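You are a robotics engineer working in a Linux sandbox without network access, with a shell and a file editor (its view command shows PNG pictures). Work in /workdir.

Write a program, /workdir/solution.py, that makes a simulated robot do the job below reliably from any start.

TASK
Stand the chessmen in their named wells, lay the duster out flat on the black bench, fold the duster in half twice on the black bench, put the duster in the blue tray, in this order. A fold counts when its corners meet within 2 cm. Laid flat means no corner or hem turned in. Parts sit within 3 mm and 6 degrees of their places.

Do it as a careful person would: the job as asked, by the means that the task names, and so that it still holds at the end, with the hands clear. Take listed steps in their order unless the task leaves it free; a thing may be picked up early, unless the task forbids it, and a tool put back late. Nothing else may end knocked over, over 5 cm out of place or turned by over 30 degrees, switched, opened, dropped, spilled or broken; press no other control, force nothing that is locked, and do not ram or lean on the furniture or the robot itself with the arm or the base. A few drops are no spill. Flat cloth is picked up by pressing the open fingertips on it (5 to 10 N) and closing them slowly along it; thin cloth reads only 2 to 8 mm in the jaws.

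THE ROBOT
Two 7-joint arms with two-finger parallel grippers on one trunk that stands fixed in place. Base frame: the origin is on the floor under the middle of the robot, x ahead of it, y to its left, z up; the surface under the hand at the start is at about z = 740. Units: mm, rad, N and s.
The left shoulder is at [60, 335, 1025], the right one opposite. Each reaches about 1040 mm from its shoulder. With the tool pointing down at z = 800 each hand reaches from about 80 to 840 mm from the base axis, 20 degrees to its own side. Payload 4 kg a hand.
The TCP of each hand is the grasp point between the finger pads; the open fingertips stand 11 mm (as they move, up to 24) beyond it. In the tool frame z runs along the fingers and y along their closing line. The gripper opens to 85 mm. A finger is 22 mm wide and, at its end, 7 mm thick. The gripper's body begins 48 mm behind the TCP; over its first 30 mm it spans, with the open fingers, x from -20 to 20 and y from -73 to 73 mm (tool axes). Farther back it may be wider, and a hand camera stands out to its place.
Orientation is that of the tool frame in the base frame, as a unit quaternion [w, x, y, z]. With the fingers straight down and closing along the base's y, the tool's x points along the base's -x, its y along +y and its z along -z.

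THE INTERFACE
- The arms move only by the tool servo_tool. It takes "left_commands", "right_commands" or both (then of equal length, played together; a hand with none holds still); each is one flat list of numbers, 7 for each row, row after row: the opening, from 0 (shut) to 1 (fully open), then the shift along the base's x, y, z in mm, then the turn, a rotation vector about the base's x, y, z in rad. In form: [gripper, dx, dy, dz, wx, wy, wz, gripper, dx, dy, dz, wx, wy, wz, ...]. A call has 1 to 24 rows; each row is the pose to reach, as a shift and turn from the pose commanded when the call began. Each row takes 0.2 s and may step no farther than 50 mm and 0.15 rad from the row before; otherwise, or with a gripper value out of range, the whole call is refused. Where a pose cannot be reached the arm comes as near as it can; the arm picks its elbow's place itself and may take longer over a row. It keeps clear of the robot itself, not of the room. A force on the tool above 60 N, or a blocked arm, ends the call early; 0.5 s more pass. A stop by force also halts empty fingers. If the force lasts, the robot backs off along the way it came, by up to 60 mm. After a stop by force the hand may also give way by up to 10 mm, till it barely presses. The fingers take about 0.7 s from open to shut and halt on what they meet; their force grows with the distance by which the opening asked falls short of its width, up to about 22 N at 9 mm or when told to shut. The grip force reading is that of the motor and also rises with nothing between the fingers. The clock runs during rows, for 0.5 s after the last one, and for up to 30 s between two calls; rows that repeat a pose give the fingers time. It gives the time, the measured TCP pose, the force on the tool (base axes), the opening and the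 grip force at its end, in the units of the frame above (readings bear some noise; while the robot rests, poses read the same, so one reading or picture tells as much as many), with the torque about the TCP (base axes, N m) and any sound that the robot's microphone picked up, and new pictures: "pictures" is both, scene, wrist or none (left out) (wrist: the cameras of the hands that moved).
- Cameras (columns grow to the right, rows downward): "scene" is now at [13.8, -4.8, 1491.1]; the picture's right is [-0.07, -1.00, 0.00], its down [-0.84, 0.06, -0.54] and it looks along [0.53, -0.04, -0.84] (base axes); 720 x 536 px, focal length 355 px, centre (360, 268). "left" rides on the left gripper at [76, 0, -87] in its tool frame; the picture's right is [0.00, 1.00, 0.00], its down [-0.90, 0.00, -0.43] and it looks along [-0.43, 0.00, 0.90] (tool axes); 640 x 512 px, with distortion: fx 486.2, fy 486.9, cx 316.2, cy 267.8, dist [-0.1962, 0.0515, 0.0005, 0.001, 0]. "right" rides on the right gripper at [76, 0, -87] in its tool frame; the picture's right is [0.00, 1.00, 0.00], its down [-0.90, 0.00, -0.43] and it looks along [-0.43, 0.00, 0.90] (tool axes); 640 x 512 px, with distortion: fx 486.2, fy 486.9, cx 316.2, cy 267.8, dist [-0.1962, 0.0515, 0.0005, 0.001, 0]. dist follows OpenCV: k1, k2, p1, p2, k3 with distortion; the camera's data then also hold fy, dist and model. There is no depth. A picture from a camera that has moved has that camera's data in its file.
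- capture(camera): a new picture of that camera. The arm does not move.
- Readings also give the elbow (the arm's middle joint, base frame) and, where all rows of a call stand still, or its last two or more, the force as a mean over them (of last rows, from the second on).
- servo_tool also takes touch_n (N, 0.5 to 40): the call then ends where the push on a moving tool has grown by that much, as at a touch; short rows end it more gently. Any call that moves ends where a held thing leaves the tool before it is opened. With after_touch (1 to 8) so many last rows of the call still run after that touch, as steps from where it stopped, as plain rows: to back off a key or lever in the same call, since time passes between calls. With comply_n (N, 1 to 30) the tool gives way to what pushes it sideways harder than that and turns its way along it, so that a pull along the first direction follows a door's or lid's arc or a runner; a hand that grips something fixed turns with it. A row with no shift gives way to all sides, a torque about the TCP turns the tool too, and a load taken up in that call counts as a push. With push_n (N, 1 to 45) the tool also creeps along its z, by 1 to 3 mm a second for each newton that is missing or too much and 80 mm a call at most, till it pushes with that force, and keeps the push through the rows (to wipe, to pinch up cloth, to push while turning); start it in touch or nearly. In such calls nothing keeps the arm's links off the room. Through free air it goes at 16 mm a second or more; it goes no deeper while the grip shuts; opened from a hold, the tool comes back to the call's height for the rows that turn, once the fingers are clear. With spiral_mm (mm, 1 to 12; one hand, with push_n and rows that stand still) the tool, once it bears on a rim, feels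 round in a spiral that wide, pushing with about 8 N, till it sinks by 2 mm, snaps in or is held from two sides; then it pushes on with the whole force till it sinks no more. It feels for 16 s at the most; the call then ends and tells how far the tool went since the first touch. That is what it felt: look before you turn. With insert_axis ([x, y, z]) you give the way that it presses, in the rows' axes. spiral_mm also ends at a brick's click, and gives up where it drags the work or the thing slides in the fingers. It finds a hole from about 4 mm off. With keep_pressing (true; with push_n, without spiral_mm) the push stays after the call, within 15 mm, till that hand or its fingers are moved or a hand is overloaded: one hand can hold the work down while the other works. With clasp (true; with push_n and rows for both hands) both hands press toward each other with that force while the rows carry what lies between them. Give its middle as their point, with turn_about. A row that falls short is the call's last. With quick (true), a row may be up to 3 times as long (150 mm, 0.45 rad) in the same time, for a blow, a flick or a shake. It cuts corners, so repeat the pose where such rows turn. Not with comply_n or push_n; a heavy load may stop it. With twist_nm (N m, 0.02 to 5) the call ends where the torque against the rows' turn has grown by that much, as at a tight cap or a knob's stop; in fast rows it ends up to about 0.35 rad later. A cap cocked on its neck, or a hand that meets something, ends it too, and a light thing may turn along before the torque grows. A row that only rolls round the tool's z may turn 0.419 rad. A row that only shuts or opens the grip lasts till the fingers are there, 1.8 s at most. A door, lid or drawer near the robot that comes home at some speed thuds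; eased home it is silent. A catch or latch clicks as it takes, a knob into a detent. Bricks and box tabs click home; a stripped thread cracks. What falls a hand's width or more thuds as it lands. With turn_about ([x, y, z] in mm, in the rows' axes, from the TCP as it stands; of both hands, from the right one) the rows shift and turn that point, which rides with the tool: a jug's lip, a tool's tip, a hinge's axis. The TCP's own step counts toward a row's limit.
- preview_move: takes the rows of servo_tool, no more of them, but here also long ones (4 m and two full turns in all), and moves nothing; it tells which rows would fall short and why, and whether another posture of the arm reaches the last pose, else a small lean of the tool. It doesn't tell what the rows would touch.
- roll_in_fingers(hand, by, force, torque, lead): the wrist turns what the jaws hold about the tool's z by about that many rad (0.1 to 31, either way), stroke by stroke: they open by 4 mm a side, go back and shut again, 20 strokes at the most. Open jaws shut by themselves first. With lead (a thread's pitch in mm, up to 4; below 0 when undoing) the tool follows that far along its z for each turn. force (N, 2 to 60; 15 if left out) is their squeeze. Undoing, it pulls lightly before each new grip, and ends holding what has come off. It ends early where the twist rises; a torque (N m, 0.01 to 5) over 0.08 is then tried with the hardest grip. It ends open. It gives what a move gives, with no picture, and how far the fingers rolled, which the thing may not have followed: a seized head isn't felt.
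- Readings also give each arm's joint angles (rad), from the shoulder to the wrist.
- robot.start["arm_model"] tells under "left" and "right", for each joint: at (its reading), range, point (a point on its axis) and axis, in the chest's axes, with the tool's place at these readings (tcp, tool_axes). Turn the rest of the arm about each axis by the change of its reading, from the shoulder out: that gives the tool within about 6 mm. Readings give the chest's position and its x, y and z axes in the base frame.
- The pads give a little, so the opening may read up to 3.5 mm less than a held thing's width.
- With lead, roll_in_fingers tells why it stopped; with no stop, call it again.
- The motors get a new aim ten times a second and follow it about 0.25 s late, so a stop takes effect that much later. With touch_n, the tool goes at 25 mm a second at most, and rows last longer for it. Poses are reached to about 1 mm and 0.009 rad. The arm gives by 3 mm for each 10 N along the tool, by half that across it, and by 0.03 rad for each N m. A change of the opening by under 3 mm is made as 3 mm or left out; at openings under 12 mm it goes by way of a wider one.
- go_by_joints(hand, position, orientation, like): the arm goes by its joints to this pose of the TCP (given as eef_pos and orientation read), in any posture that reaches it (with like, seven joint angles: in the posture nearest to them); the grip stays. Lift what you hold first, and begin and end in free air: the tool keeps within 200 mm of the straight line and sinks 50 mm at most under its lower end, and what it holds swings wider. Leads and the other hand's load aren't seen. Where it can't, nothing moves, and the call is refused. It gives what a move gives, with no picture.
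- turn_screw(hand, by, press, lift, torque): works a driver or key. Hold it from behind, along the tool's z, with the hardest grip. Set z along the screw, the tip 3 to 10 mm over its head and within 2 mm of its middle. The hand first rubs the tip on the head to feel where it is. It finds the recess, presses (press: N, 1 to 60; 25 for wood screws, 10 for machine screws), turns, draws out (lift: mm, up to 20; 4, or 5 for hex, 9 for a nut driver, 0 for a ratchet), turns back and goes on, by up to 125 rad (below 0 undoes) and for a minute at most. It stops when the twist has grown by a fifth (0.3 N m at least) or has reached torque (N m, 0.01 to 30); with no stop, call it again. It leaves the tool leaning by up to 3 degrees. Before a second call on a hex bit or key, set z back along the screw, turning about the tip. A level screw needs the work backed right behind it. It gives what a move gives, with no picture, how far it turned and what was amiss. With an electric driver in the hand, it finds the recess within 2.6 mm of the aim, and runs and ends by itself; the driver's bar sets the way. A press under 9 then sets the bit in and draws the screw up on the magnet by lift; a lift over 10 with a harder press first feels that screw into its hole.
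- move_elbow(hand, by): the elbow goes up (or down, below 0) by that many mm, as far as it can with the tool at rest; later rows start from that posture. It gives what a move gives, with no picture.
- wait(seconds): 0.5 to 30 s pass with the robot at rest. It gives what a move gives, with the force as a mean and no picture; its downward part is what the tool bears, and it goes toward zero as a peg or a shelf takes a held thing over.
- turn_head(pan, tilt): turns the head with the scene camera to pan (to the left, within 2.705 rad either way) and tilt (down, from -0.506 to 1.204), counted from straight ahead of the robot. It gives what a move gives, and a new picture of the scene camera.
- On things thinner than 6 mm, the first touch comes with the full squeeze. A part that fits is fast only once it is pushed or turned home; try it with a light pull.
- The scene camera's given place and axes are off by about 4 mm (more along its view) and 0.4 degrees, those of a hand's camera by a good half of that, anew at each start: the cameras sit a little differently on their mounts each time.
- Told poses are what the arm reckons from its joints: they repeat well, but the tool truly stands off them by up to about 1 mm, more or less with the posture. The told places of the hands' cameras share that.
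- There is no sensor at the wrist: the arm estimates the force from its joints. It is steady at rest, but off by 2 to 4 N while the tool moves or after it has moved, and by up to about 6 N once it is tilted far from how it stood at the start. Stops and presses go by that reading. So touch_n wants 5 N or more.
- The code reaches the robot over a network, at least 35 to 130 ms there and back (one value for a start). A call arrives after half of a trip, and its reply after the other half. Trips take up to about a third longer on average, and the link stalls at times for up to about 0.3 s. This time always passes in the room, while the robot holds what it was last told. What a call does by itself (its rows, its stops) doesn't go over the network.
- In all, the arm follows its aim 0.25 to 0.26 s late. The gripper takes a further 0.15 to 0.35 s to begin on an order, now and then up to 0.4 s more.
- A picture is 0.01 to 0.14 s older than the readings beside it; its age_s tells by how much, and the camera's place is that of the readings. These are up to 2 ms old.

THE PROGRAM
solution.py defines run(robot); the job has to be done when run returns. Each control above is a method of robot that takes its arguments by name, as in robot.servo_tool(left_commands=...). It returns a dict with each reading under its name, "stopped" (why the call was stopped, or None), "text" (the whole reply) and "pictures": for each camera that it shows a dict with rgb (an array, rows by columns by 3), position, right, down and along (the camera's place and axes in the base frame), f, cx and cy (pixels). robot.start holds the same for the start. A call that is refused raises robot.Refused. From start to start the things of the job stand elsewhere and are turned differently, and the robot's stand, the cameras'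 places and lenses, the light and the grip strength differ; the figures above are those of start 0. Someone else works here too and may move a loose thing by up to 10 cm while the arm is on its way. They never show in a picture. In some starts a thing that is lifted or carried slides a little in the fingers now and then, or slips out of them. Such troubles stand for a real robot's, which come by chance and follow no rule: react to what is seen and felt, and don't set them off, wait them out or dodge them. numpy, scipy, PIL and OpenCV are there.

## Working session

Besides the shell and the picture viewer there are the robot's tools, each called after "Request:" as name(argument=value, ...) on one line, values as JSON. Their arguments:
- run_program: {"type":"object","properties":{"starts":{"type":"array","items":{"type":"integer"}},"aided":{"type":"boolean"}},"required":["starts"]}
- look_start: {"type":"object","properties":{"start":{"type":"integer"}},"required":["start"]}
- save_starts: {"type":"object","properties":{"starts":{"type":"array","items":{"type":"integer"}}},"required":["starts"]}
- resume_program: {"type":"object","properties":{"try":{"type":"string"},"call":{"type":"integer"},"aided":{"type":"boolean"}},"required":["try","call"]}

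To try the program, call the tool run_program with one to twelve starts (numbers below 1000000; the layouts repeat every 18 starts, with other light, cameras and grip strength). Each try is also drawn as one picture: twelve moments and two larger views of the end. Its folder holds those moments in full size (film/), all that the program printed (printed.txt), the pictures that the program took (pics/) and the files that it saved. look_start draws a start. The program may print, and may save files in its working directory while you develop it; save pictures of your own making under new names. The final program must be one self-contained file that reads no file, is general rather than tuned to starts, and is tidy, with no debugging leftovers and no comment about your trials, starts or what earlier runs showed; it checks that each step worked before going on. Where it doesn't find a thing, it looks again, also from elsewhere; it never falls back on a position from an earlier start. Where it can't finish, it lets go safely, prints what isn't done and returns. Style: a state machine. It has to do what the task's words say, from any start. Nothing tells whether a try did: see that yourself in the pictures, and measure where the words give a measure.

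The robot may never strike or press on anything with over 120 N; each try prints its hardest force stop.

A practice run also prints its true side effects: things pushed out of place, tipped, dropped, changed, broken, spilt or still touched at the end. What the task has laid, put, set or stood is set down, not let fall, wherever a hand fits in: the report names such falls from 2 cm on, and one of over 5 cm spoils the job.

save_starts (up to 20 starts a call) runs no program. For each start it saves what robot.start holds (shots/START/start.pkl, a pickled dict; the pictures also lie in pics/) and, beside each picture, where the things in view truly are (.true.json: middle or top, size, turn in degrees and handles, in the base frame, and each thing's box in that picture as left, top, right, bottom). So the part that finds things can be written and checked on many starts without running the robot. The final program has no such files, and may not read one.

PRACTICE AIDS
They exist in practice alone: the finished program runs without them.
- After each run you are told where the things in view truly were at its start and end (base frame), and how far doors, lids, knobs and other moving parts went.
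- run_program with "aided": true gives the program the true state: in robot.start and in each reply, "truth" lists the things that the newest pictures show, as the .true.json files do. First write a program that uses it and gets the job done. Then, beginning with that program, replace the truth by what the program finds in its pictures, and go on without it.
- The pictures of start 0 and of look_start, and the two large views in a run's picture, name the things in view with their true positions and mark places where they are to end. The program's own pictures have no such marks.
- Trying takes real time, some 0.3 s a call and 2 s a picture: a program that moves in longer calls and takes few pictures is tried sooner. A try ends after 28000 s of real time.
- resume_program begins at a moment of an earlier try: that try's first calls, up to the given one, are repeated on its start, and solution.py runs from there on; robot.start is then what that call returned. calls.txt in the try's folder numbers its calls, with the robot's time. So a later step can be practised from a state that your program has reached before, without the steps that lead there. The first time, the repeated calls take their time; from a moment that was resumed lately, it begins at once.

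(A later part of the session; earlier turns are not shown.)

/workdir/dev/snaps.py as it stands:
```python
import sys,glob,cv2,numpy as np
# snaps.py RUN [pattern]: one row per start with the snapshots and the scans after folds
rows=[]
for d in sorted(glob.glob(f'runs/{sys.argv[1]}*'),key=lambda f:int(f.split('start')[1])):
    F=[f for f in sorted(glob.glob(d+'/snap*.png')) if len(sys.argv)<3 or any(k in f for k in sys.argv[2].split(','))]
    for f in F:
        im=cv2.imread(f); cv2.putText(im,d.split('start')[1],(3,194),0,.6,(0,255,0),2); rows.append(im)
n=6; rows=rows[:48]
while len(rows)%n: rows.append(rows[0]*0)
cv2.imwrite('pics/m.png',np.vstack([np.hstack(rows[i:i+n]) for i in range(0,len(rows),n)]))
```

```bash
cd /workdir && python3 dev/brief.py 054 3000; grep -h -E "snap|pinched|hang " runs/054_start{4,7,8,10,15,16}/log.txt | tail -n 0; for s in 4 7 8 10 15 16; do echo == $s; awk '/STATE put_in_tray/{p=1} p' runs/054_start$s/log.txt | grep -E "snap|pinched| hang|untidy|SETB" | head -12 | cut -c1-260; done
```

```text
start0 19 21 find@325 21 c+ 26 25 cc+ 79 HC- 101u1.0 CC- 103u0.6 F1 WAIT 103u0.5 F1(4)u0.4 F2 !second_fold:arch could not be gripped 421! find@804 19 c+ 37 36 cc+ 47 cc- 69 CH+ 82 CH- 96 CC+ 96 CC+ 99 CH- 102 CC+
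start1 21 find@280 22 cc- 38 HC+ 84 84 HC- 101 CC- 103u1.5 CC- 103u1.7 CC- 102u1.0 CC- 103u1.5 CC- 102u1.1 CC- 102u1.3 CC- 102u1.2 CC- 102u1.0 CC- 103u1.2 CC- 102u1.4 CC- 103u1.1 CC- 102u1.3 CC- 103u0.9
start3 18 21 find@310 21 c+ 24 24 c+ 35 35 cc- 81 CC+ 86 CC- 100u1.6 CC+ !spread:duster could not be pinched 442! find@740 18 c+ 24 24 cc- 36 cc- 54 53 HC+ 48 48 hh+ 48 48 cc- 61 HC+ 76 75 cc- 93u1.9 CC+ 86 CH-
start4 18 24 !take:rook is not where it was 189! find@325 24 c+ 43 cc+ 54 53 CC- 88 CC- 84 CH+ 102 102u0.7 F1 WAIT 102 102u0.7 F1(8)u1.4 CC+ 41 41 CC+ 81 HC- 104u0.5 F1(7)u0.5 F2(9)u0.3 TRAY(22)u0.9
start5 20 find@273 19 cc- 36 34 HC+ !spread:; the commanded pose is now the measured one 276! find@425 !find_duster:left : out of reach 283! find@431 30 cc- 61 59 CC+ 98u1.3 CC- 102u0.7 F1 WAIT 102u0.8 F1 !first_fold:left : out of reach 425! find@793 51 CC+ 100 CC- 101u1.1 CC- 90 CC+ 84 CC- 100u0.9 F1(7)u1.1 CC- 61 HC+
start6 20 find@273 20 cc- 21 20 cc- 22 22 cc- 24 23 cc+ 47 47 cc- 92 CH+ 98 CC- 100u1.5 CC+ 98u1.5 CC- 99u1.4 HC- 94u1.7 CC- 93 CC- 92 CC- 88 CC+ 90 CC- 98u1.5 CC+ 90
start7 18 !carry:bishop has slipped 115! find@334 18 c+ 28 cc- 32 30 cc- 58 CH+ 92 CC- 102u0.8 F1 WAIT 102u0.8 F1(10)u1.2 CC- 100u1.2 CC- 87 CC+ 100u0.9 F1(4)u0.4 F2(19)u0.4 TRAY(9)u0.5
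start8 17 28 find@331 28 cc- !spread:there is no room to lay the duster down 286! find@424 30 cc- 54 53 cc- 91 HC+ 101u1.2 CC- 103u1.4 CH+ 99 99u1.3 CH- 102u0.5 F1 WAIT 103u0.5 F1(15)u0.7 F2(19)u0.6 TRAY !put_in_tray:duster could not be pinched 596! find@1122 26u0.5 TRAY(228) mv 29 c+ 42 cc- 90
start10 19 27 !seat:bishop has slipped 121! !carry:knight has slipped 212! !take:knight is not where it was 239! 27 !take:left : out of reach 289! 27 find@608 27 cc- 57 55 cc+ 79 CH+ 84 CH- 103u0.6 F1 WAIT 103u0.7 F1(10)u0.6 F2(11)u0.3 TRAY(65) mv 23 c+ 35 cc+ 50 cc- 53 50 cc+ 68 CH+ 72 HH- 100 HC+ 100u1.1
start12 24 find@280 24 cc- 32 32 cc+ 58 58 cc- 82 CC+ 87 CC+ 88 CC- 91 CC+ 94 CC- 85 CC+ 94 CC+ 95 HC- 88 CC+ 94u1.7 CC- 92 CC- 90 CC- 92 CC- 92
start15 21 21 !carry:rook has slipped 218! find@341 21 c+ 20 c+ 31 cc- 44 42 cc- 57 55 HH+ 96u1.4 CC+ 97 HH- 88 CC+ 81 CH- 98 CC+ 96 CH- 96 HC- 99u1.0 F1 WAIT 99u1.0 F1(5)u0.6 F2(11)u0.3 TRAY(12)u0.5
start16 18 find@270 17 cc+ 35 35 cc- 52 51 HC+ 85 CC+ 99u0.9 F1 WAIT 99u1.0 F1(10)u0.5 F2(6)u0.3 TRAY(8)u0.4
== 4
 hang 5.12 0.48 2 [489.3, -335.0] -7 0.1 -4
  pinched left [536.2, 14.4] 34 2.4
  pinched right [530.6, -99.4] 34 2.7
  snap hang call 634 l [283.1, -254.5, 910.3] 2.4 r [269.2, -365.2, 909.4] 2.7 [[28, 122, -131], [15, 121, -131], [8, 126, -132], [-9, 136, -105]]
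  snap laid call 636 l [495.9, -280.4, 756.8] 2.4 r [482.3, -389.8, 755.3] 2.7 [[-107, 139, -10], [-107, 137, -5], [-110, 142, -3], [-88, 147, -5]]
  untidy 2 [0.92, 0.57, 0.55, 0.56, 0.6] [149.1, 135.4, 145.8, 154.6]
== 7
 hang 6.33 5.0 1 [540.3, -453.2] 0 0.5 -9
  pinched right [553.2, -15.5] 34 3.7
  snap hang call 611 l [454.0, 381.0, 977.4] 24.5 r [324.8, -452.6, 910.0] 3.7 [[-5, -48, -129], [-9, -43, -124], [9, -51, -122], [10, -47, -129]]
  snap laid call 613 l [454.1, 381.1, 977.4] 24.5 r [541.3, -453.1, 755.9] 3.7 [[-127, -51, -10], [-125, -46, -9], [-119, -52, -11], [-125, -51, -11]]
  untidy 2 [0.28, 0.16, 0.18, 0.28, 0.48] [146.5, 143.7, 143.1, 147.6]
== 8
 hang 6.23 5.0 1 [591.1, -400.8] 0 0.3 -5
  pinched right [619.3, -118.2] 34 0.0
  pinched right [616.3, -118.5] 41 0.0
  pinched right [613.4, -118.8] 48 0.0
SETBACK Setback('the duster could not be pinched') t 1120.6 call 596
  untidy 2 [0.54, 0.43, 0.4, 0.4, 0.5] [153.0, 143.9, 141.0, 147.9]
 hang 6.23 5.0 1 [591.0, -400.6] 0 0.3 -1
  pinched right [599.2, -128.6] 34 1.1
  pinched right [596.2, -128.7] 41 1.5
  pinched right [593.2, -128.7] 48 1.9
  snap hang call 642 l [451.7, 380.7, 988.9] 85.1 r [376.0, -401.3, 910.1] 1.9 [[50, 128, -166], [88, 169, -162], [30, -62, -139], [-18, -65, -83]]
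  snap laid call 644 l [451.6, 380.9, 989.0] 85.1 r [591.4, -400.3, 754.8] 1.9 [[-179, 120, -14], [-92, 156, 6], [-136, -65, -10], [-85, -67, 0]]
== 10
 hang 5.41 0.48 2 [589.8, -335.2] -7 0.1 -1
  pinched left [593.9, 53.9] 34 1.5
  pinched right [582.7, -59.5] 34 2.9
  pinched left [590.9, 54.2] 41 2.5
  snap hang call 631 l [380.2, -252.3, 910.1] 2.5 r [373.5, -365.7, 909.6] 2.9 [[26, 67, -161], [13, 65, -161], [-7, 117, -130], [18, 117, -131]]
  snap laid call 633 l [593.4, -278.9, 758.8] 2.5 r [587.3, -392.8, 758.4] 3.2 [[-147, 70, -13], [-151, 70, -8], [-120, 120, -12], [-116, 124, -13]]
  untidy 2 [4.04, 2.87, 3.62, 1.96, 0.85] [163.3, 137.3, 138.3, 195.0]
  pinched right [530.0, -342.0] 56 2.1
  untidy 0 [13.97, 2.17, 1.44, 6.64, 4.81] [111.4, 155.7, 174.4, 153.4]
  pinched left [417.0, -10.1] 56 2.9
  untidy 0 [15.76, 7.74, 14.13, 5.72, 3.03] [382.4, 188.7, 262.3, 88.1]
  pinched left [402.5, -5.8] 56 3.2
== 15
 hang 5.3 0.48 2 [539.8, -336.2] -7 0.1 -4
  pinched left [542.5, 73.5] 34 2.4
  pinched right [537.1, -42.8] 34 2.8
  snap hang call 727 l [333.0, -252.3, 908.8] 2.4 r [319.4, -369.5, 910.1] 2.8 [[3, 119, -134], [21, 105, -140], [21, 108, -144], [-2, 113, -144]]
  snap laid call 729 l [546.7, -279.3, 759.1] 2.4 r [533.6, -393.5, 754.4] 2.8 [[-110, 148, -8], [-106, 135, -9], [-111, 141, -9], [-113, 143, -8]]
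  untidy 2 [0.48, 0.29, 0.39, 0.28, 0.48] [145.8, 140.7, 143.1, 152.0]
== 16
 hang 6.13 5.0 1 [541.6, -501.7] 0 0.3 -7
  pinched right [544.6, -56.1] 34 3.2
  snap hang call 446 l [454.6, 380.4, 977.3] 24.0 r [326.1, -502.7, 909.7] 3.2 [[-18, -52, -125], [-15, -45, -130], [18, -51, -127], [18, -45, -131]]
  snap laid call 448 l [454.6, 380.4, 977.4] 24.0 r [543.2, -501.6, 755.5] 3.2 [[-125, -53, -4], [-124, -51, -5], [-124, -53, -11], [-123, -50, -11]]
  untidy 2 [0.37, 0.17, 0.24, 0.3, 0.44] [146.2, 142.0, 144.0, 146.1]
```

```bash
cd /workdir; ls dev | tr '\n' ' '; cat dev/x9.py dev/e.py
```

```text
__pycache__ bench_red.py brief.py build.sh cl.py crops.py dbg.py e.py e_batch.py e_chess.py e_drop.py e_flat.py e_fold.py e_full.py ed.py f1s.py flat.pkl layouts.py lib.py lint.py mont.py ridges.py scans.py seq.py seq2.py show.sh slides.py snaps.py src_v1 src_v2 src_v3 src_v4 src_v5 src_v6 src_v7 t.py t2.py t3.py t_face.py t_face2.py t_flat.py t_flat2.py t_fold.py t_off.py t_pieces.py t_pinch.py t_plan.py t_plan2.py t_stand.py tips.py wr.py x.py x14.py x4.py x7.py x9.py xf.py xlib.py def setup(robot):
    job=Job(robot); b=job.body; L,R=b.arms
    b.look('scene'); T={t['name']:t for t in b.readings['truth']}
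    return job,b,L,R,T
PICS=[]
def pic(job,cam,txt=''):
    b=job.body; v=b.look(cam)
    if cam=='scene':
        c=v.project([480,-60,790]).astype(int); im=cv2.resize(cv2.copyMakeBorder(v.rgb,200,200,200,200,0)[c[1]+200-80:c[1]+200+80,c[0]+200-130:c[0]+200+110],(450,300),interpolation=cv2.INTER_CUBIC)
    else:
        a=getattr(job,cam); im=cv2.resize(v.rgb[75:525,28:703],(450,300),interpolation=cv2.INTER_AREA); txt+=f' {cam[0]} o{a.opening:.1f}'
    cv2.putText(im,txt,(3,14),0,.5,(255,0,0),1); PICS.append(im)
def corners(b):
    t=true_duster(b); return np.array(t['own_corners']) if t else np.zeros((4,3))
def gaps(b):
    C=corners(b); d=np.linalg.norm(C[:,None]-C,axis=2)[np.triu_indices(4,1)]
    return np.sort(d).round().astype(int).tolist()
def down(job,holds,force=PRESS):
    for h in holds: h.arm.grip=h.opening
    job.glide({h.arm:[h.pose(35)] for h in holds}); job.glide({h.arm:[h.pose(6)] for h in holds},10)
    if force: job.press(holds,force)
def close(job,holds,force=PRESS,last=15,way=None):
    b=job.body; rows={}; n=int(max(h.opening for h in holds)/9)
    for h in holds:
        w=np.zeros(2) if way is None else way(h)
        rows[h.arm]=[[o/85,*w*(1-o/h.opening),0,0,0,0] for o in [*np.linspace(h.opening,last,n)[1:],0]]; h.arm.grip=0
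    b.servo(rows,**(dict(push_n=force) if force else {}))
def setup9(robot):
    job,b,L,R,T=setup(robot)
    b.mount_errors={'right':np.array([.1,2,-4.2,*np.radians([-.14,.02,0])])}
    job.tray=Tray(489.4,-330.7,0); job.stand=Stand(606,384,np.radians(102)); job.front=260; job.lane=Plate(478,-5,0); job.lane.front=-218; job.lane.back=294
    return job,b,L,R
def finish(job,centre=None):
    s=job.scan(job.lane.centre if centre is None else centre); print('gaps',gaps(job.body)); im=cv2.imread(f'scan{_N[0]-1:02d}.png')[...,::-1]
    PICS.extend(cv2.copyMakeBorder(p[70:370],0,0,5,5,0) for p in (im[:440],im[440:])); sheet(PICS,4,'shots.png'); return s
def rel(job,arm,tag):
    log(tag,job.left.opening,job.right.opening,(corners(job.body)-arm.fingertips).round().astype(int).tolist())
def lay(job,holds,length,goal,travel,lean=.3,opening=24):
    for h in holds: h.place=h.arm.fingertips[:2]
    job.creases=[1]
    cost,carry,rising,laying,leaving=job.plan_hanging(holds,length,goal+(length-SIDE/4)*travel,travel,lean)
    job.glide(carry.ways(rising[1:]),25); pic(job,'right','hang'); rel(job,job.right,'hang'); job.glide(carry.ways(laying),20); pic(job,'right','laid')
    for a in carry.arms: a.grip=opening
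    job.body.servo({a:[[opening/85,0,0,0,0,0,0]]*2 for a in carry.arms}); job.glide(carry.ways(leaving),14); job.glide(carry.ways([(leaving[-1][0],170,1,UPRIGHT)]),40)
def run(robot):
    job,b,L,R=setup9(robot); job.creases=[heading(np.pi/2)]; job.expected=np.array([476.,-5]); job.waited=1
    job.front=278; done=job.work(job.examine,5); log('done',done,gaps(b))
```

```bash
cd /workdir && python3 dev/snaps.py 054 arch,caught && cp pics/m.png pics/m1.png && python3 - <<'E'
import glob,cv2,numpy as np,re
ims=[]
for s in (4,7,8,10,15,16):
    d=f'runs/054_start{s}'
    F=sorted(glob.glob(d+'/snap*.png'))
    idx=[i for i,f in enumerate(F) if 'caught' in f][-1]
    for f in F[idx+1:idx+5]:
        im=cv2.imread(f); cv2.putText(im,str(s),(3,194),0,.6,(0,255,0),2); ims.append(im)
n=8
while len(ims)%n: ims.append(ims[0]*0)
cv2.imwrite('pics/m2.png',np.vstack([np.hstack(ims[i:i+4]) for i in range(0,len(ims),4)]))
E
```

```text
(no output)
```

View /workdir/pics/m1.png

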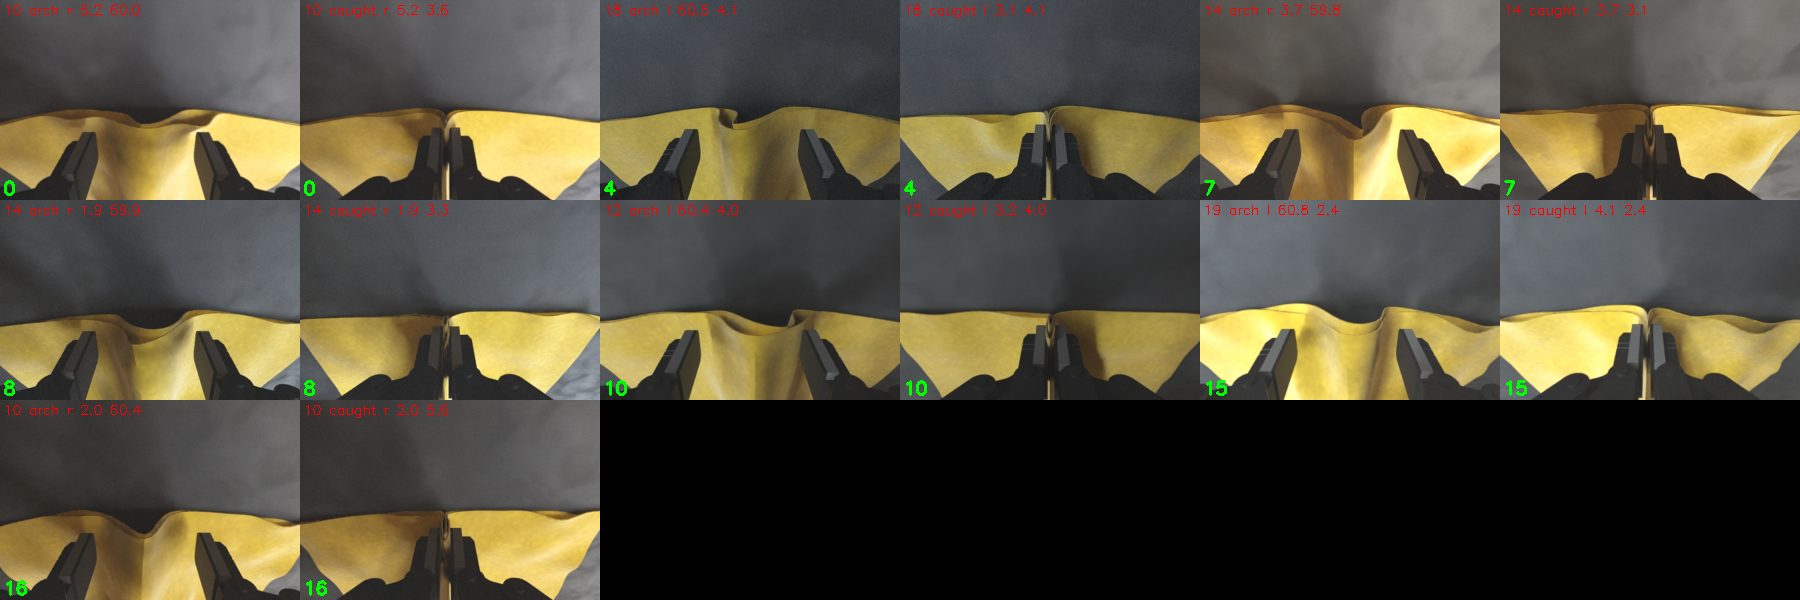

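View /workdir/pics/m2.png

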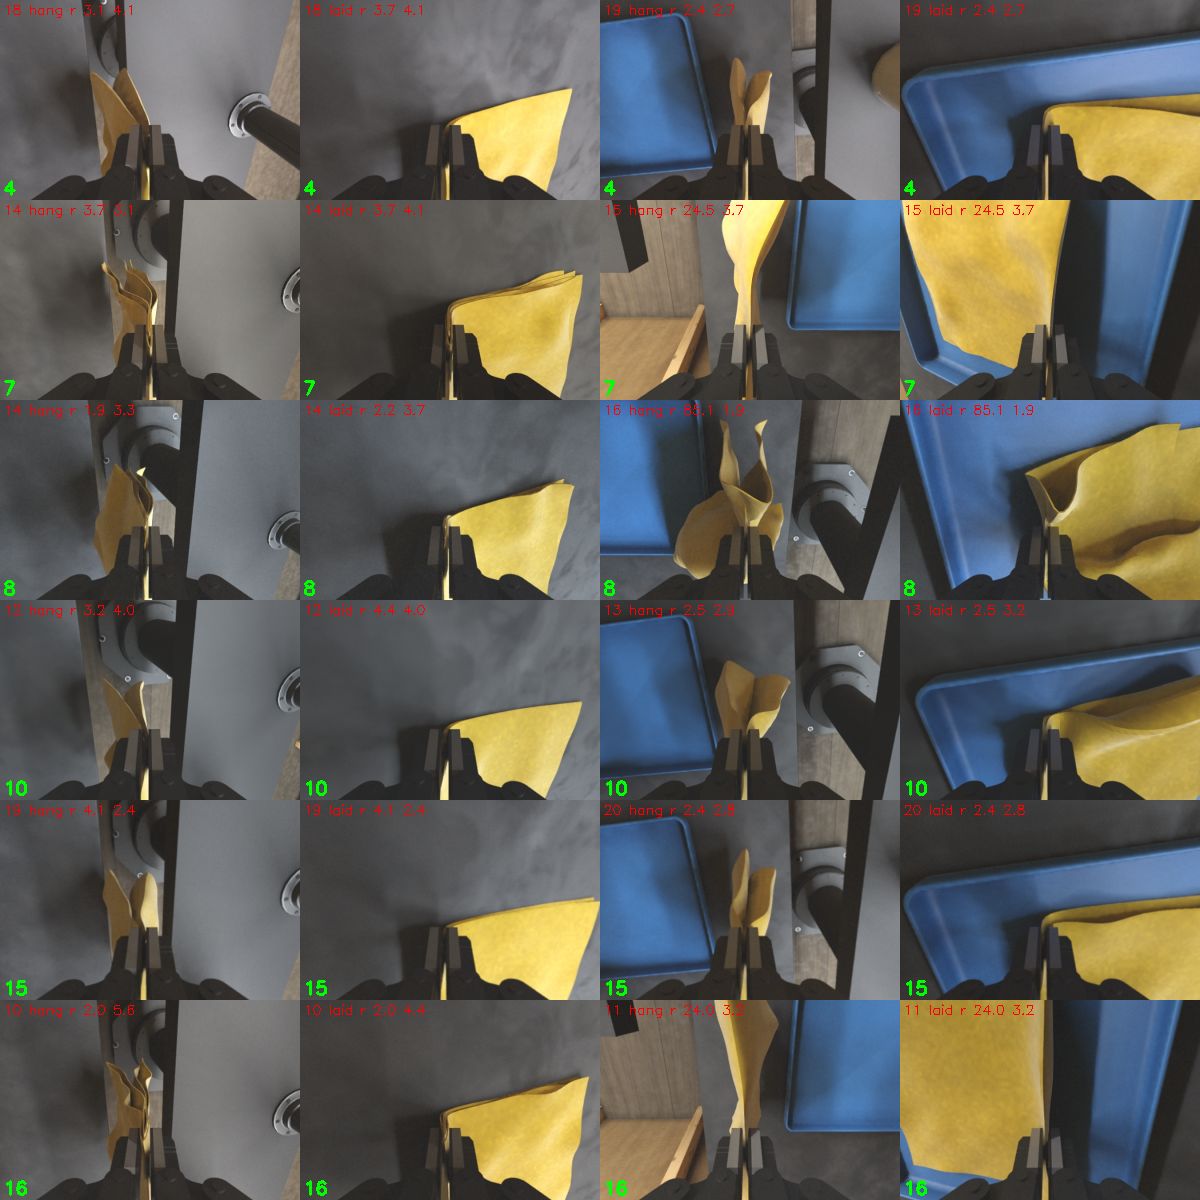

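```bash
cd /workdir && sed -n 578,596p runs/054_start8/trace.txt | sed -E 's/\|l [^|]*//' | cut -c1-150; echo; awk '/STATE put_in_tray/{print; exit}' runs/054_start10/log.txt; sed -n 616,628p runs/054_start10/trace.txt | sed -E 's/ q [^|]*//g' | cut -c1-190; grep -n -E "^scan [0-9]" runs/054_start{8,10,4,15,7,16}/log.txt | awk '{print $1,$2,$4}' | grep -E " 0\.2[5-7]$"
```

```text
578 1095.2 capture camera=right |r 621.4 -117.3 876.7 F -0.8 -0.3 -1.4 o 34.0 q 0.6 0.9 0.5 1.0 -0.4 1.4 -1.6 
579 1096.7 servo_t |r 622.8 -118.8 800.7 F -0.5 -1.2 -0.3 o 34.0 q 0.5 1.0 0.5 1.0 -0.5 1.3 -1.6 
580 1097.9 servo_t |r 621.8 -117.9 772.9 F -0.4 -0.5 -0.1 o 34.0 q 0.6 1.1 0.5 1.1 -0.5 1.2 -1.6 
581 1100.1 servo_t push_n=7.0 |r 622.2 -117.8 765.7 F 0.3 -0.7 7.0 o 34.4 q 0.6 1.1 0.5 1.1 -0.5 1.2 -1.5 
582 1101.3 servo_t push_n=7.0 |r 606.5 -119.1 766.8 F 0.3 0.4 5.9 o 0.0 q 0.6 1.0 0.5 1.2 -0.5 1.2 -1.5 
583 1102.5 servo_t |r 603.3 -119.7 788.2 F 0.7 -0.3 -1.1 o 0.0 q 0.6 1.0 0.5 1.2 -0.5 1.2 -1.5 stopped in row 4 (right hand): the held thing left the 
584 1103.9 servo_t |r 603.1 -119.6 788.1 F 0.7 -0.3 -1.2 o 41.1 q 0.6 1.0 0.5 1.2 -0.5 1.2 -1.5 
585 1104.7 servo_t |r 618.8 -118.8 800.4 F -0.4 0.3 -2.0 o 41.1 q 0.6 1.0 0.5 1.1 -0.5 1.2 -1.6 
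586 1105.9 servo_t |r 618.2 -118.4 772.1 F -1.4 0.3 -0.5 o 41.1 q 0.6 1.0 0.5 1.1 -0.5 1.2 -1.5 
587 1108.1 servo_t push_n=7.0 |r 619.2 -117.6 765.0 F -0.6 0.1 7.1 o 41.4 q 0.6 1.1 0.5 1.1 -0.5 1.1 -1.5 
588 1109.5 servo_t push_n=7.0 |r 600.3 -119.6 767.0 F 1.4 -0.2 5.8 o 0.0 q 0.6 1.0 0.5 1.2 -0.5 1.1 -1.5 
589 1110.7 servo_t |r 597.0 -119.8 788.4 F -0.3 -0.9 0.0 o 0.0 q 0.6 1.0 0.5 1.2 -0.5 1.1 -1.5 stopped in row 4 (right hand): the held thing left the 
590 1112.1 servo_t |r 596.9 -119.9 788.1 F -0.4 -0.5 0.3 o 48.5 q 0.6 1.0 0.5 1.2 -0.5 1.1 -1.5 
591 1113.0 servo_t |r 615.4 -118.7 800.1 F 0.0 0.0 -1.4 o 48.5 q 0.6 1.0 0.5 1.1 -0.5 1.2 -1.5 
592 1114.2 servo_t |r 614.7 -118.5 770.1 F -0.4 -0.4 0.8 o 48.5 q 0.6 1.0 0.5 1.2 -0.5 1.1 -1.5 
593 1116.4 servo_t push_n=7.0 |r 616.4 -117.9 763.3 F 1.2 -0.1 6.4 o 49.2 q 0.6 1.0 0.5 1.2 -0.5 1.1 -1.5 
594 1118.0 servo_t push_n=7.0 |r 592.6 -120.3 767.0 F 0.4 -0.4 8.5 o 0.0 q 0.6 1.0 0.5 1.3 -0.5 1.1 -1.5 
595 1119.2 servo_t |r 590.8 -120.9 787.8 F -0.1 -1.0 -0.6 o 0.0 q 0.6 1.0 0.5 1.3 -0.5 1.1 -1.5 stopped in row 4 (right hand): the held thing left the
596 1120.6 servo_t |r 590.3 -121.2 787.8 F -0.6 -1.0 -0.8 o 55.1 q 0.6 1.0 0.5 1.3 -0.5 1.1 -1.5 

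STATE put_in_tray t 1124.1 rt 1521.09
616 1136.6 move_el hand=left by=150 |l 596.4 54.0 876.3 F 0.8 -2.3 -2.9 o 34.4|r 585.2 -59.6 875.9 F -1.3 0.9 -0.9 o 34.4
617 1136.6 capture camera=left |l 596.4 54.0 876.3 F 0.8 -2.3 -2.9 o 34.4|r 585.2 -59.6 875.9 F -1.3 0.9 -0.9 o 34.4
618 1138.0 servo_t |l 596.3 54.2 801.2 F 1.4 -1.4 -0.2 o 34.4|r 585.4 -59.9 801.1 F -1.2 -0.2 -1.5 o 34.4
619 1139.2 servo_t |l 596.5 53.4 771.6 F -0.3 -2.2 1.3 o 34.4|r 585.7 -59.1 772.3 F -1.6 1.6 0.1 o 34.4
620 1141.3 servo_t push_n=7.0 |l 596.9 53.5 765.6 F -0.6 0.7 6.8 o 34.4|r 585.1 -59.1 765.2 F -1.7 0.2 7.4 o 35.1
621 1142.5 servo_t push_n=7.0 |l 580.9 53.4 767.0 F 3.1 -1.3 4.9 o 13.7|r 569.1 -57.0 766.5 F 2.2 1.8 5.3 o 4.8
622 1143.8 servo_t |l 577.8 54.8 791.8 F 1.6 -2.6 -2.1 o 1.5|r 567.1 -57.2 791.6 F -0.5 3.0 -3.5 o 2.9
623 1145.2 servo_t |l 578.5 55.1 791.0 F 2.0 -1.6 -1.2 o 40.9|r 567.2 -57.5 791.6 F -0.2 2.2 -2.9 o 2.9
624 1146.1 servo_t |l 593.0 54.3 801.5 F 1.7 -1.0 -3.3 o 40.9|r 567.1 -57.5 791.7 F -0.5 1.0 -3.6 o 2.9
625 1147.2 servo_t |l 592.8 53.2 771.3 F 0.1 -1.3 0.4 o 40.9|r 567.1 -57.5 791.6 F -0.3 1.0 -3.6 o 2.9
626 1149.4 servo_t push_n=7.0 |l 594.5 53.6 764.1 F -1.5 1.2 7.0 o 41.6|r 567.0 -57.4 791.6 F -0.3 1.2 -3.7 o 2.9
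627 1151.4 servo_t push_n=7.0 |l 574.6 54.4 766.8 F 4.2 -1.1 4.2 o 3.2|r 567.0 -57.4 791.5 F 0.4 1.8 -2.4 o 2.9
628 1152.7 servo_t |l 571.8 55.6 790.6 F -0.5 -1.7 -3.9 o 2.5|r 567.2 -57.6 791.7 F 0.2 0.3 -1.4 o 2.9
runs/054_start8/log.txt:372:scan 14 0.26
runs/054_start8/log.txt:394:scan 15 0.26
runs/054_start10/log.txt:28:scan 1 0.27
runs/054_start10/log.txt:221:scan 2 0.27
runs/054_start10/log.txt:272:scan 3 0.27
runs/054_start10/log.txt:369:scan 4 0.27
runs/054_start10/log.txt:491:scan 12 0.26
runs/054_start10/log.txt:511:scan 13 0.27
runs/054_start4/log.txt:430:scan 18 0.26
runs/054_start4/log.txt:450:scan 19 0.26
runs/054_start15/log.txt:484:scan 19 0.26
runs/054_start15/log.txt:502:scan 20 0.25
runs/054_start7/log.txt:415:scan 14 0.26
runs/054_start7/log.txt:432:scan 15 0.25
runs/054_start16/log.txt:300:scan 10 0.25
runs/054_start16/log.txt:317:scan 11 0.25
```

```bash
cd /workdir && grep -n -E "^(tray |lane|mount|stand|calib|HEM)" runs/054_start8/log.txt | head; grep -n -E "STATE (first_fold|second_fold|put_in_tray)| hang " runs/054_start8/log.txt; grep -n "mount_errors" src/*.py | cut -c1-200; sed -n 1,12p runs/054_start8/log.txt | cut -c1-200; cat src/j_workplace.py
```

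```text
1:HEM [37, 48]
4:stand seen [606.0, 204.0, 1.7] 0.64
6:tray view [542.5, -379.3, 0.0] 1.0 140
7:tray view [540.5, -376.6, 0.0] 1.0 139
8:tray view [537.6, -378.7, 0.0] 1.0 140
9:tray view [539.7, -381.5, 0.0] 1.0 125
10:tray [1.2, -0.4, -4.5] [0.2, 1.1, 0.1] [540.2, -379.2, 0.0] front 328.0
12:stand seen [606.0, 201.0, 1.7] 0.63
26:stand seen [609.0, 201.0, 1.7] 0.71
38:calib view [601.4, 196.6] 278.88 1.0
333:STATE first_fold t 831.6 rt 1328.51
343:STATE first_fold t 933.1 rt 1388.75
344: hang 4.78 1.94 2 [573.3, 5.9] 75 0.3 75
349:  snap hang call 520 l [389.6, -172.9, 897.2] 1.9 r [642.0, -240.4, 897.9] 1.9 [[-267, 76, -130], [13, -5, -131], [22, -11, -131], [-261, 58, -133]]
359:STATE second_fold t 996.6 rt 1491.95
360: hang 3.62 0.72 2 [596.5, -96.0] 0 0.5 16
367:  snap hang call 555 l [293.8, -35.8, 908.6] 1.9 r [293.7, -156.6, 908.8] 3.3 [[-19, -13, -125], [-3, -13, -126], [-2, -19, -119], [-32, -16, -105]]
380:STATE put_in_tray t 1088.2 rt 1676.27
381: hang 6.23 5.0 1 [591.1, -400.8] 0 0.3 -5
402:STATE put_in_tray t 1172.7 rt 1769.07
403: hang 6.23 5.0 1 [591.0, -400.6] 0 0.3 -1
408:  snap hang call 642 l [451.7, 380.7, 988.9] 85.1 r [376.0, -401.3, 910.1] 1.9 [[50, 128, -166], [88, 169, -162], [30, -62, -139], [-18, -65, -83]]
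src/b_arm.py:153:        self.mount_errors = {}
src/b_arm.py:200:        return View(picture, self.mount_errors.get(camera))
src/k_chessjob.py:104:        self.body.mount_errors['left'], self.stand, self.labels = error, stand, labels
src/m_clothjob.py:164:        self.body.mount_errors['right'], self.tray, _ = calibrate_camera(views, self.tray)
src/m_clothjob.py:165:        flog('tray',self.body.mount_errors['right'][:3],np.degrees(self.body.mount_errors['right'][3:])*10,self.tray.pose,'front',self.front) #DBG
src/m_clothjob.py:216:            options.append((cost + 10 * (arm.name not in self.body.mount_errors), arm, poses))
HEM [37, 48]
STATE prepare t 0.0 rt 0.09
straighten left [1.5, -0.7, 1.5, 1.6, 0.7, 1.6, 1.5] [-0.6, 0.2, 0.0, 1.6, 0.0, 1.3, 2.2]
stand seen [606.0, 204.0, 1.7] 0.64
red 0 0 spots [[450.4, 266.9], [599.8, 400.5], [355.7, 63.0], [434.3, 543.3], [367.7, 336.6], [411.3, 414.9], [399.2, 155.9], [494.2, 203.1]]
tray view [542.5, -379.3, 0.0] 1.0 140
tray view [540.5, -376.6, 0.0] 1.0 139
tray view [537.6, -378.7, 0.0] 1.0 140
tray view [539.7, -381.5, 0.0] 1.0 125
tray [1.2, -0.4, -4.5] [0.2, 1.1, 0.1] [540.2, -379.2, 0.0] front 328.0
STATE clear_stand t 35.8 rt 27.4
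stand seen [606.0, 201.0, 1.7] 0.63

# ---------------------------------------------------------------- the workplace

CAMERA_IN_TOOL = np.array([76.0, 0.0, -87.0])


class Workplace:
    """What is known about the bench, and safe ways over it."""

    def __init__(self, robot):
        self.body = Body(robot)
        self.left, self.right = self.body.arms
        self.front = self.stand = self.leaflet = self.tray = None
        self.labels = None   # the name of each well
        self.seated = set()  # the wells that have their chessmen
        self.loose = []      # the other chessmen
        self.spots = []      # red things that are not recognised yet
        self.heap = None     # points on the duster, while it is only in the way
        self.failures = 0    # setbacks since the job last got on
        self.chance = np.random.default_rng(0)

    def whim(self):
        """A cost by chance that grows with the failures, so that a plan that failed is not just repeated."""
        return self.chance.uniform(0, min(self.failures, 4))

    def seated_man(self, well):
        return Man(KINDS[self.labels[well]], self.stand.place(WELLS[well], WELL_FLOOR), turn_z(self.stand.yaw))

    @property
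    def men(self):
        return self.loose + [self.seated_man(well) for well in self.seated]

    def loose_places(self):
        return [man.middle[:2] for man in self.loose] + self.spots

    def others(self, man):
        return [other for other in self.men if not man or np.linalg.norm(other.middle - man.middle) > 10]

    def obstacles(self, but=None):
        """Points on everything that the hands must keep clear of."""
        points = [np.zeros((0, 3)), *(man.envelope for man in self.others(but))]
        points += [Man(KINDS['KING'], at_height(spot, BENCH_Z), np.eye(3)).envelope for spot in self.spots]
        if self.stand:
            points.append(self.stand.place(Plan(-Stand.half, Stand.half + 1, 10).points.reshape(-1, 2)))
        if self.leaflet:
            points.append(self.leaflet.points)
        if self.tray:
            points.append(self.tray.place(edge_model(Tray.half, 0)[0][::2]))
        if self.heap is not None:
            points.append(self.heap)
        return np.concatenate(points)

    def travel(self, arm, goal, frame, load=None, step=45.0):
        """Goes up, over and down to a pose, at the lowest height that is clear.

        `load` holds points of what is carried, in the tool frame.
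        """
        goal, start, points = np.asarray(goal, float), arm.position, self.obstacles()
        outward = unit((start + goal)[:2] / 2 - arm.shoulder[:2])

        def safe(position, row_frame):
            if (not 250 < arm.posture(position, row_frame)[0] < 728
                    or lowest_point(position, row_frame, arm.grip) < BENCH_Z + 14
                    or hand_clearance(position, row_frame, arm.grip, points) < 14):
                return False
            if load is None:
                return True
            carried = position + load @ row_frame.T
            near = points[np.linalg.norm(points - carried.mean(0), axis=1) < 80]
            return (carried[:, 2].min() > BENCH_Z + 14
                    and np.linalg.norm(near[:, None] - carried, axis=2).min(initial=np.inf) > 14)

        lowest = min(start[2], goal[2])
        for rise, bow in itertools.product(np.arange(0, 330, 20), (0, 70)):
            height = lowest + rise
            first, last = at_height(start, max(height, start[2])), at_height(goal, max(height, goal[2]))
            across = [(last, frame)]
            if bow:
                across.insert(0, ((first + last) / 2 + at_height(bow * outward, 0), None))
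            if all(safe(*row[1:]) for row in arm.path(across, 25.0, start=first)):
                ends = [(first, None)] if first[2] > start[2] + 1 else []
                return arm.move(*ends, *across, *([(goal, frame)] if last[2] > goal[2] + 1 else []), step=step)
        raise Setback(f'there is no clear way for the {arm.name} hand')

    def park(self, *arms):
        """Takes the hands out of the head camera's view of the bench."""
        for arm in arms or self.body.arms:
            place = np.array([380.0, 560.0 if arm is self.left else -480.0, 1060.0])
            if np.linalg.norm(arm.position - place) > 20:
                self.travel(arm, place, tool_frame(arm.side * np.pi / 2))
                arm.straighten()

    def look_poses(self, arm, target, distance, slant, yaws, lean=0.0):
        """Hand poses (yaw, position, frame) from which its camera sees the target `slant` off the vertical."""
        points, poses = self.obstacles(), []
        for yaw in yaws:
            frame = tool_frame(yaw, max(slant - 0.42, lean))
            eye = target + distance * at_height(-np.sin(slant) * heading(yaw), np.cos(slant))
            position = eye - frame @ CAMERA_IN_TOOL
            if arm.can_reach(position, frame) and hand_clearance(position, frame, arm.grip, points) > 18:
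                poses.append((yaw, position, frame))
        return poses

    def effort(self, arm, position, frame):
        """A measure of how far the wrist must turn for a pose, and of how near its limit it gets."""
        roll = arm.posture(position, frame)[2]
        return abs(roll - arm.roll) + 4 * max(abs(roll - np.pi) - 2.3, 0)

    def look_down(self, arm, target, distance):
        """A view of a place from above, and what the fingers hide in it; None if it is out of reach."""
        arm.grip = FULL_OPENING
        poses = self.look_poses(arm, target, distance, 0.1, np.arange(12) * np.pi / 6, lean=-0.3)
        if not poses:
            return None
        self.travel(arm, *min(poses, key=lambda pose: self.effort(arm, *pose[1:]) + 2 * self.whim())[1:])
        view = self.body.look(arm.name)
        return view, fingers_in(view, arm)

    def overviews(self, point):
        """Views of the bench, each with what the robot hides in it: first the head's, then the hands'."""
        self.park()
        for aside in (0, 0.4, -0.4):
            view = self.body.aim_head(turn_z(aside) @ at_height(point, BENCH_Z))
            yield view, arms_in(view, self.body.arms)
        for arm in self.body.arms[::1 if point[1] > 0 else -1]:
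            for x, y in ((400, 480), (620, 480), (620, 110), (400, 110)):
                sight = self.look_down(arm, np.array([x, arm.side * y, BENCH_Z]), 470)
                if sight:
                    yield sight
            self.park(arm)

    def known_red(self, view, margin, but=None):
        return grow(silhouette(view, [part for man in self.others(but) for part in man.parts]), margin)

    def note_stand(self, view, hidden):
        """Looks for the stand in an overview, and notes it if it is new or has moved."""
        if self.leaflet:
            hidden = hidden | silhouette(view, [self.leaflet.solid]) & ~silhouette(view, [self.stand.solid] if self.stand else [])
        stand, strength = search_stand(view, hidden, (250, -350), (850, 700))
        flog('stand seen',stand.pose,strength) #DBG
        if strength > 0.3 and not self.stand:
            self.stand = stand
        elif strength > 0.3 and np.linalg.norm(stand.centre - self.stand.centre) > 20:
            self.stand = Stand(*stand.centre, self.stand.yaw + wrap(stand.yaw - self.stand.yaw, np.pi))
        return strength > 0.3

    def note_red(self, view, hidden):
        """Forgets the loose chessmen that an overview shows to be gone, and notes new red things."""
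        red, shown = red_mask(view) & ~hidden, view.valid & ~hidden
        if self.leaflet:
            printed = silhouette(view, [self.leaflet.solid])
            red &= ~(printed & grow(white_mask(view, hidden), 3)) & ~ndimage.binary_erosion(printed, iterations=8)
        slack = 0.012 * view.f
        missing = shown & ~grow(red | yellow_mask(view), slack)
        self.loose = [man for man in self.loose
                      if np.sum(missing[outline := silhouette(view, man.parts)]) <= 0.3 * outline.sum()]
        for spot in red_spots(view, red & ~self.known_red(view, slack)):
            if all(np.linalg.norm(spot - other) > 30 for other in self.spots):
                self.spots.append(spot)
        flog('red',len(self.loose),len(self.seated),'spots',np.array(self.spots)) #DBG

    def survey_bench(self):
        """Looks for the leaflet, the stand and the chessmen; the more has failed, the farther it looks."""
        self.spots, found = [], False
        for count, (view, hidden) in enumerate(self.overviews((480, 170))):
            found = found or self.note_stand(view, hidden)
            if count < 3 and not self.leaflet:
                self.leaflet = find_leaflet(view, hidden | grow(silhouette(view, [self.stand.solid] if found else []), 3))
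            self.note_red(view, hidden)
            if found and (len(self.men) + len(self.spots) >= len(WELLS) or count >= 4 * (self.failures - 1)):
                break
        return found
```

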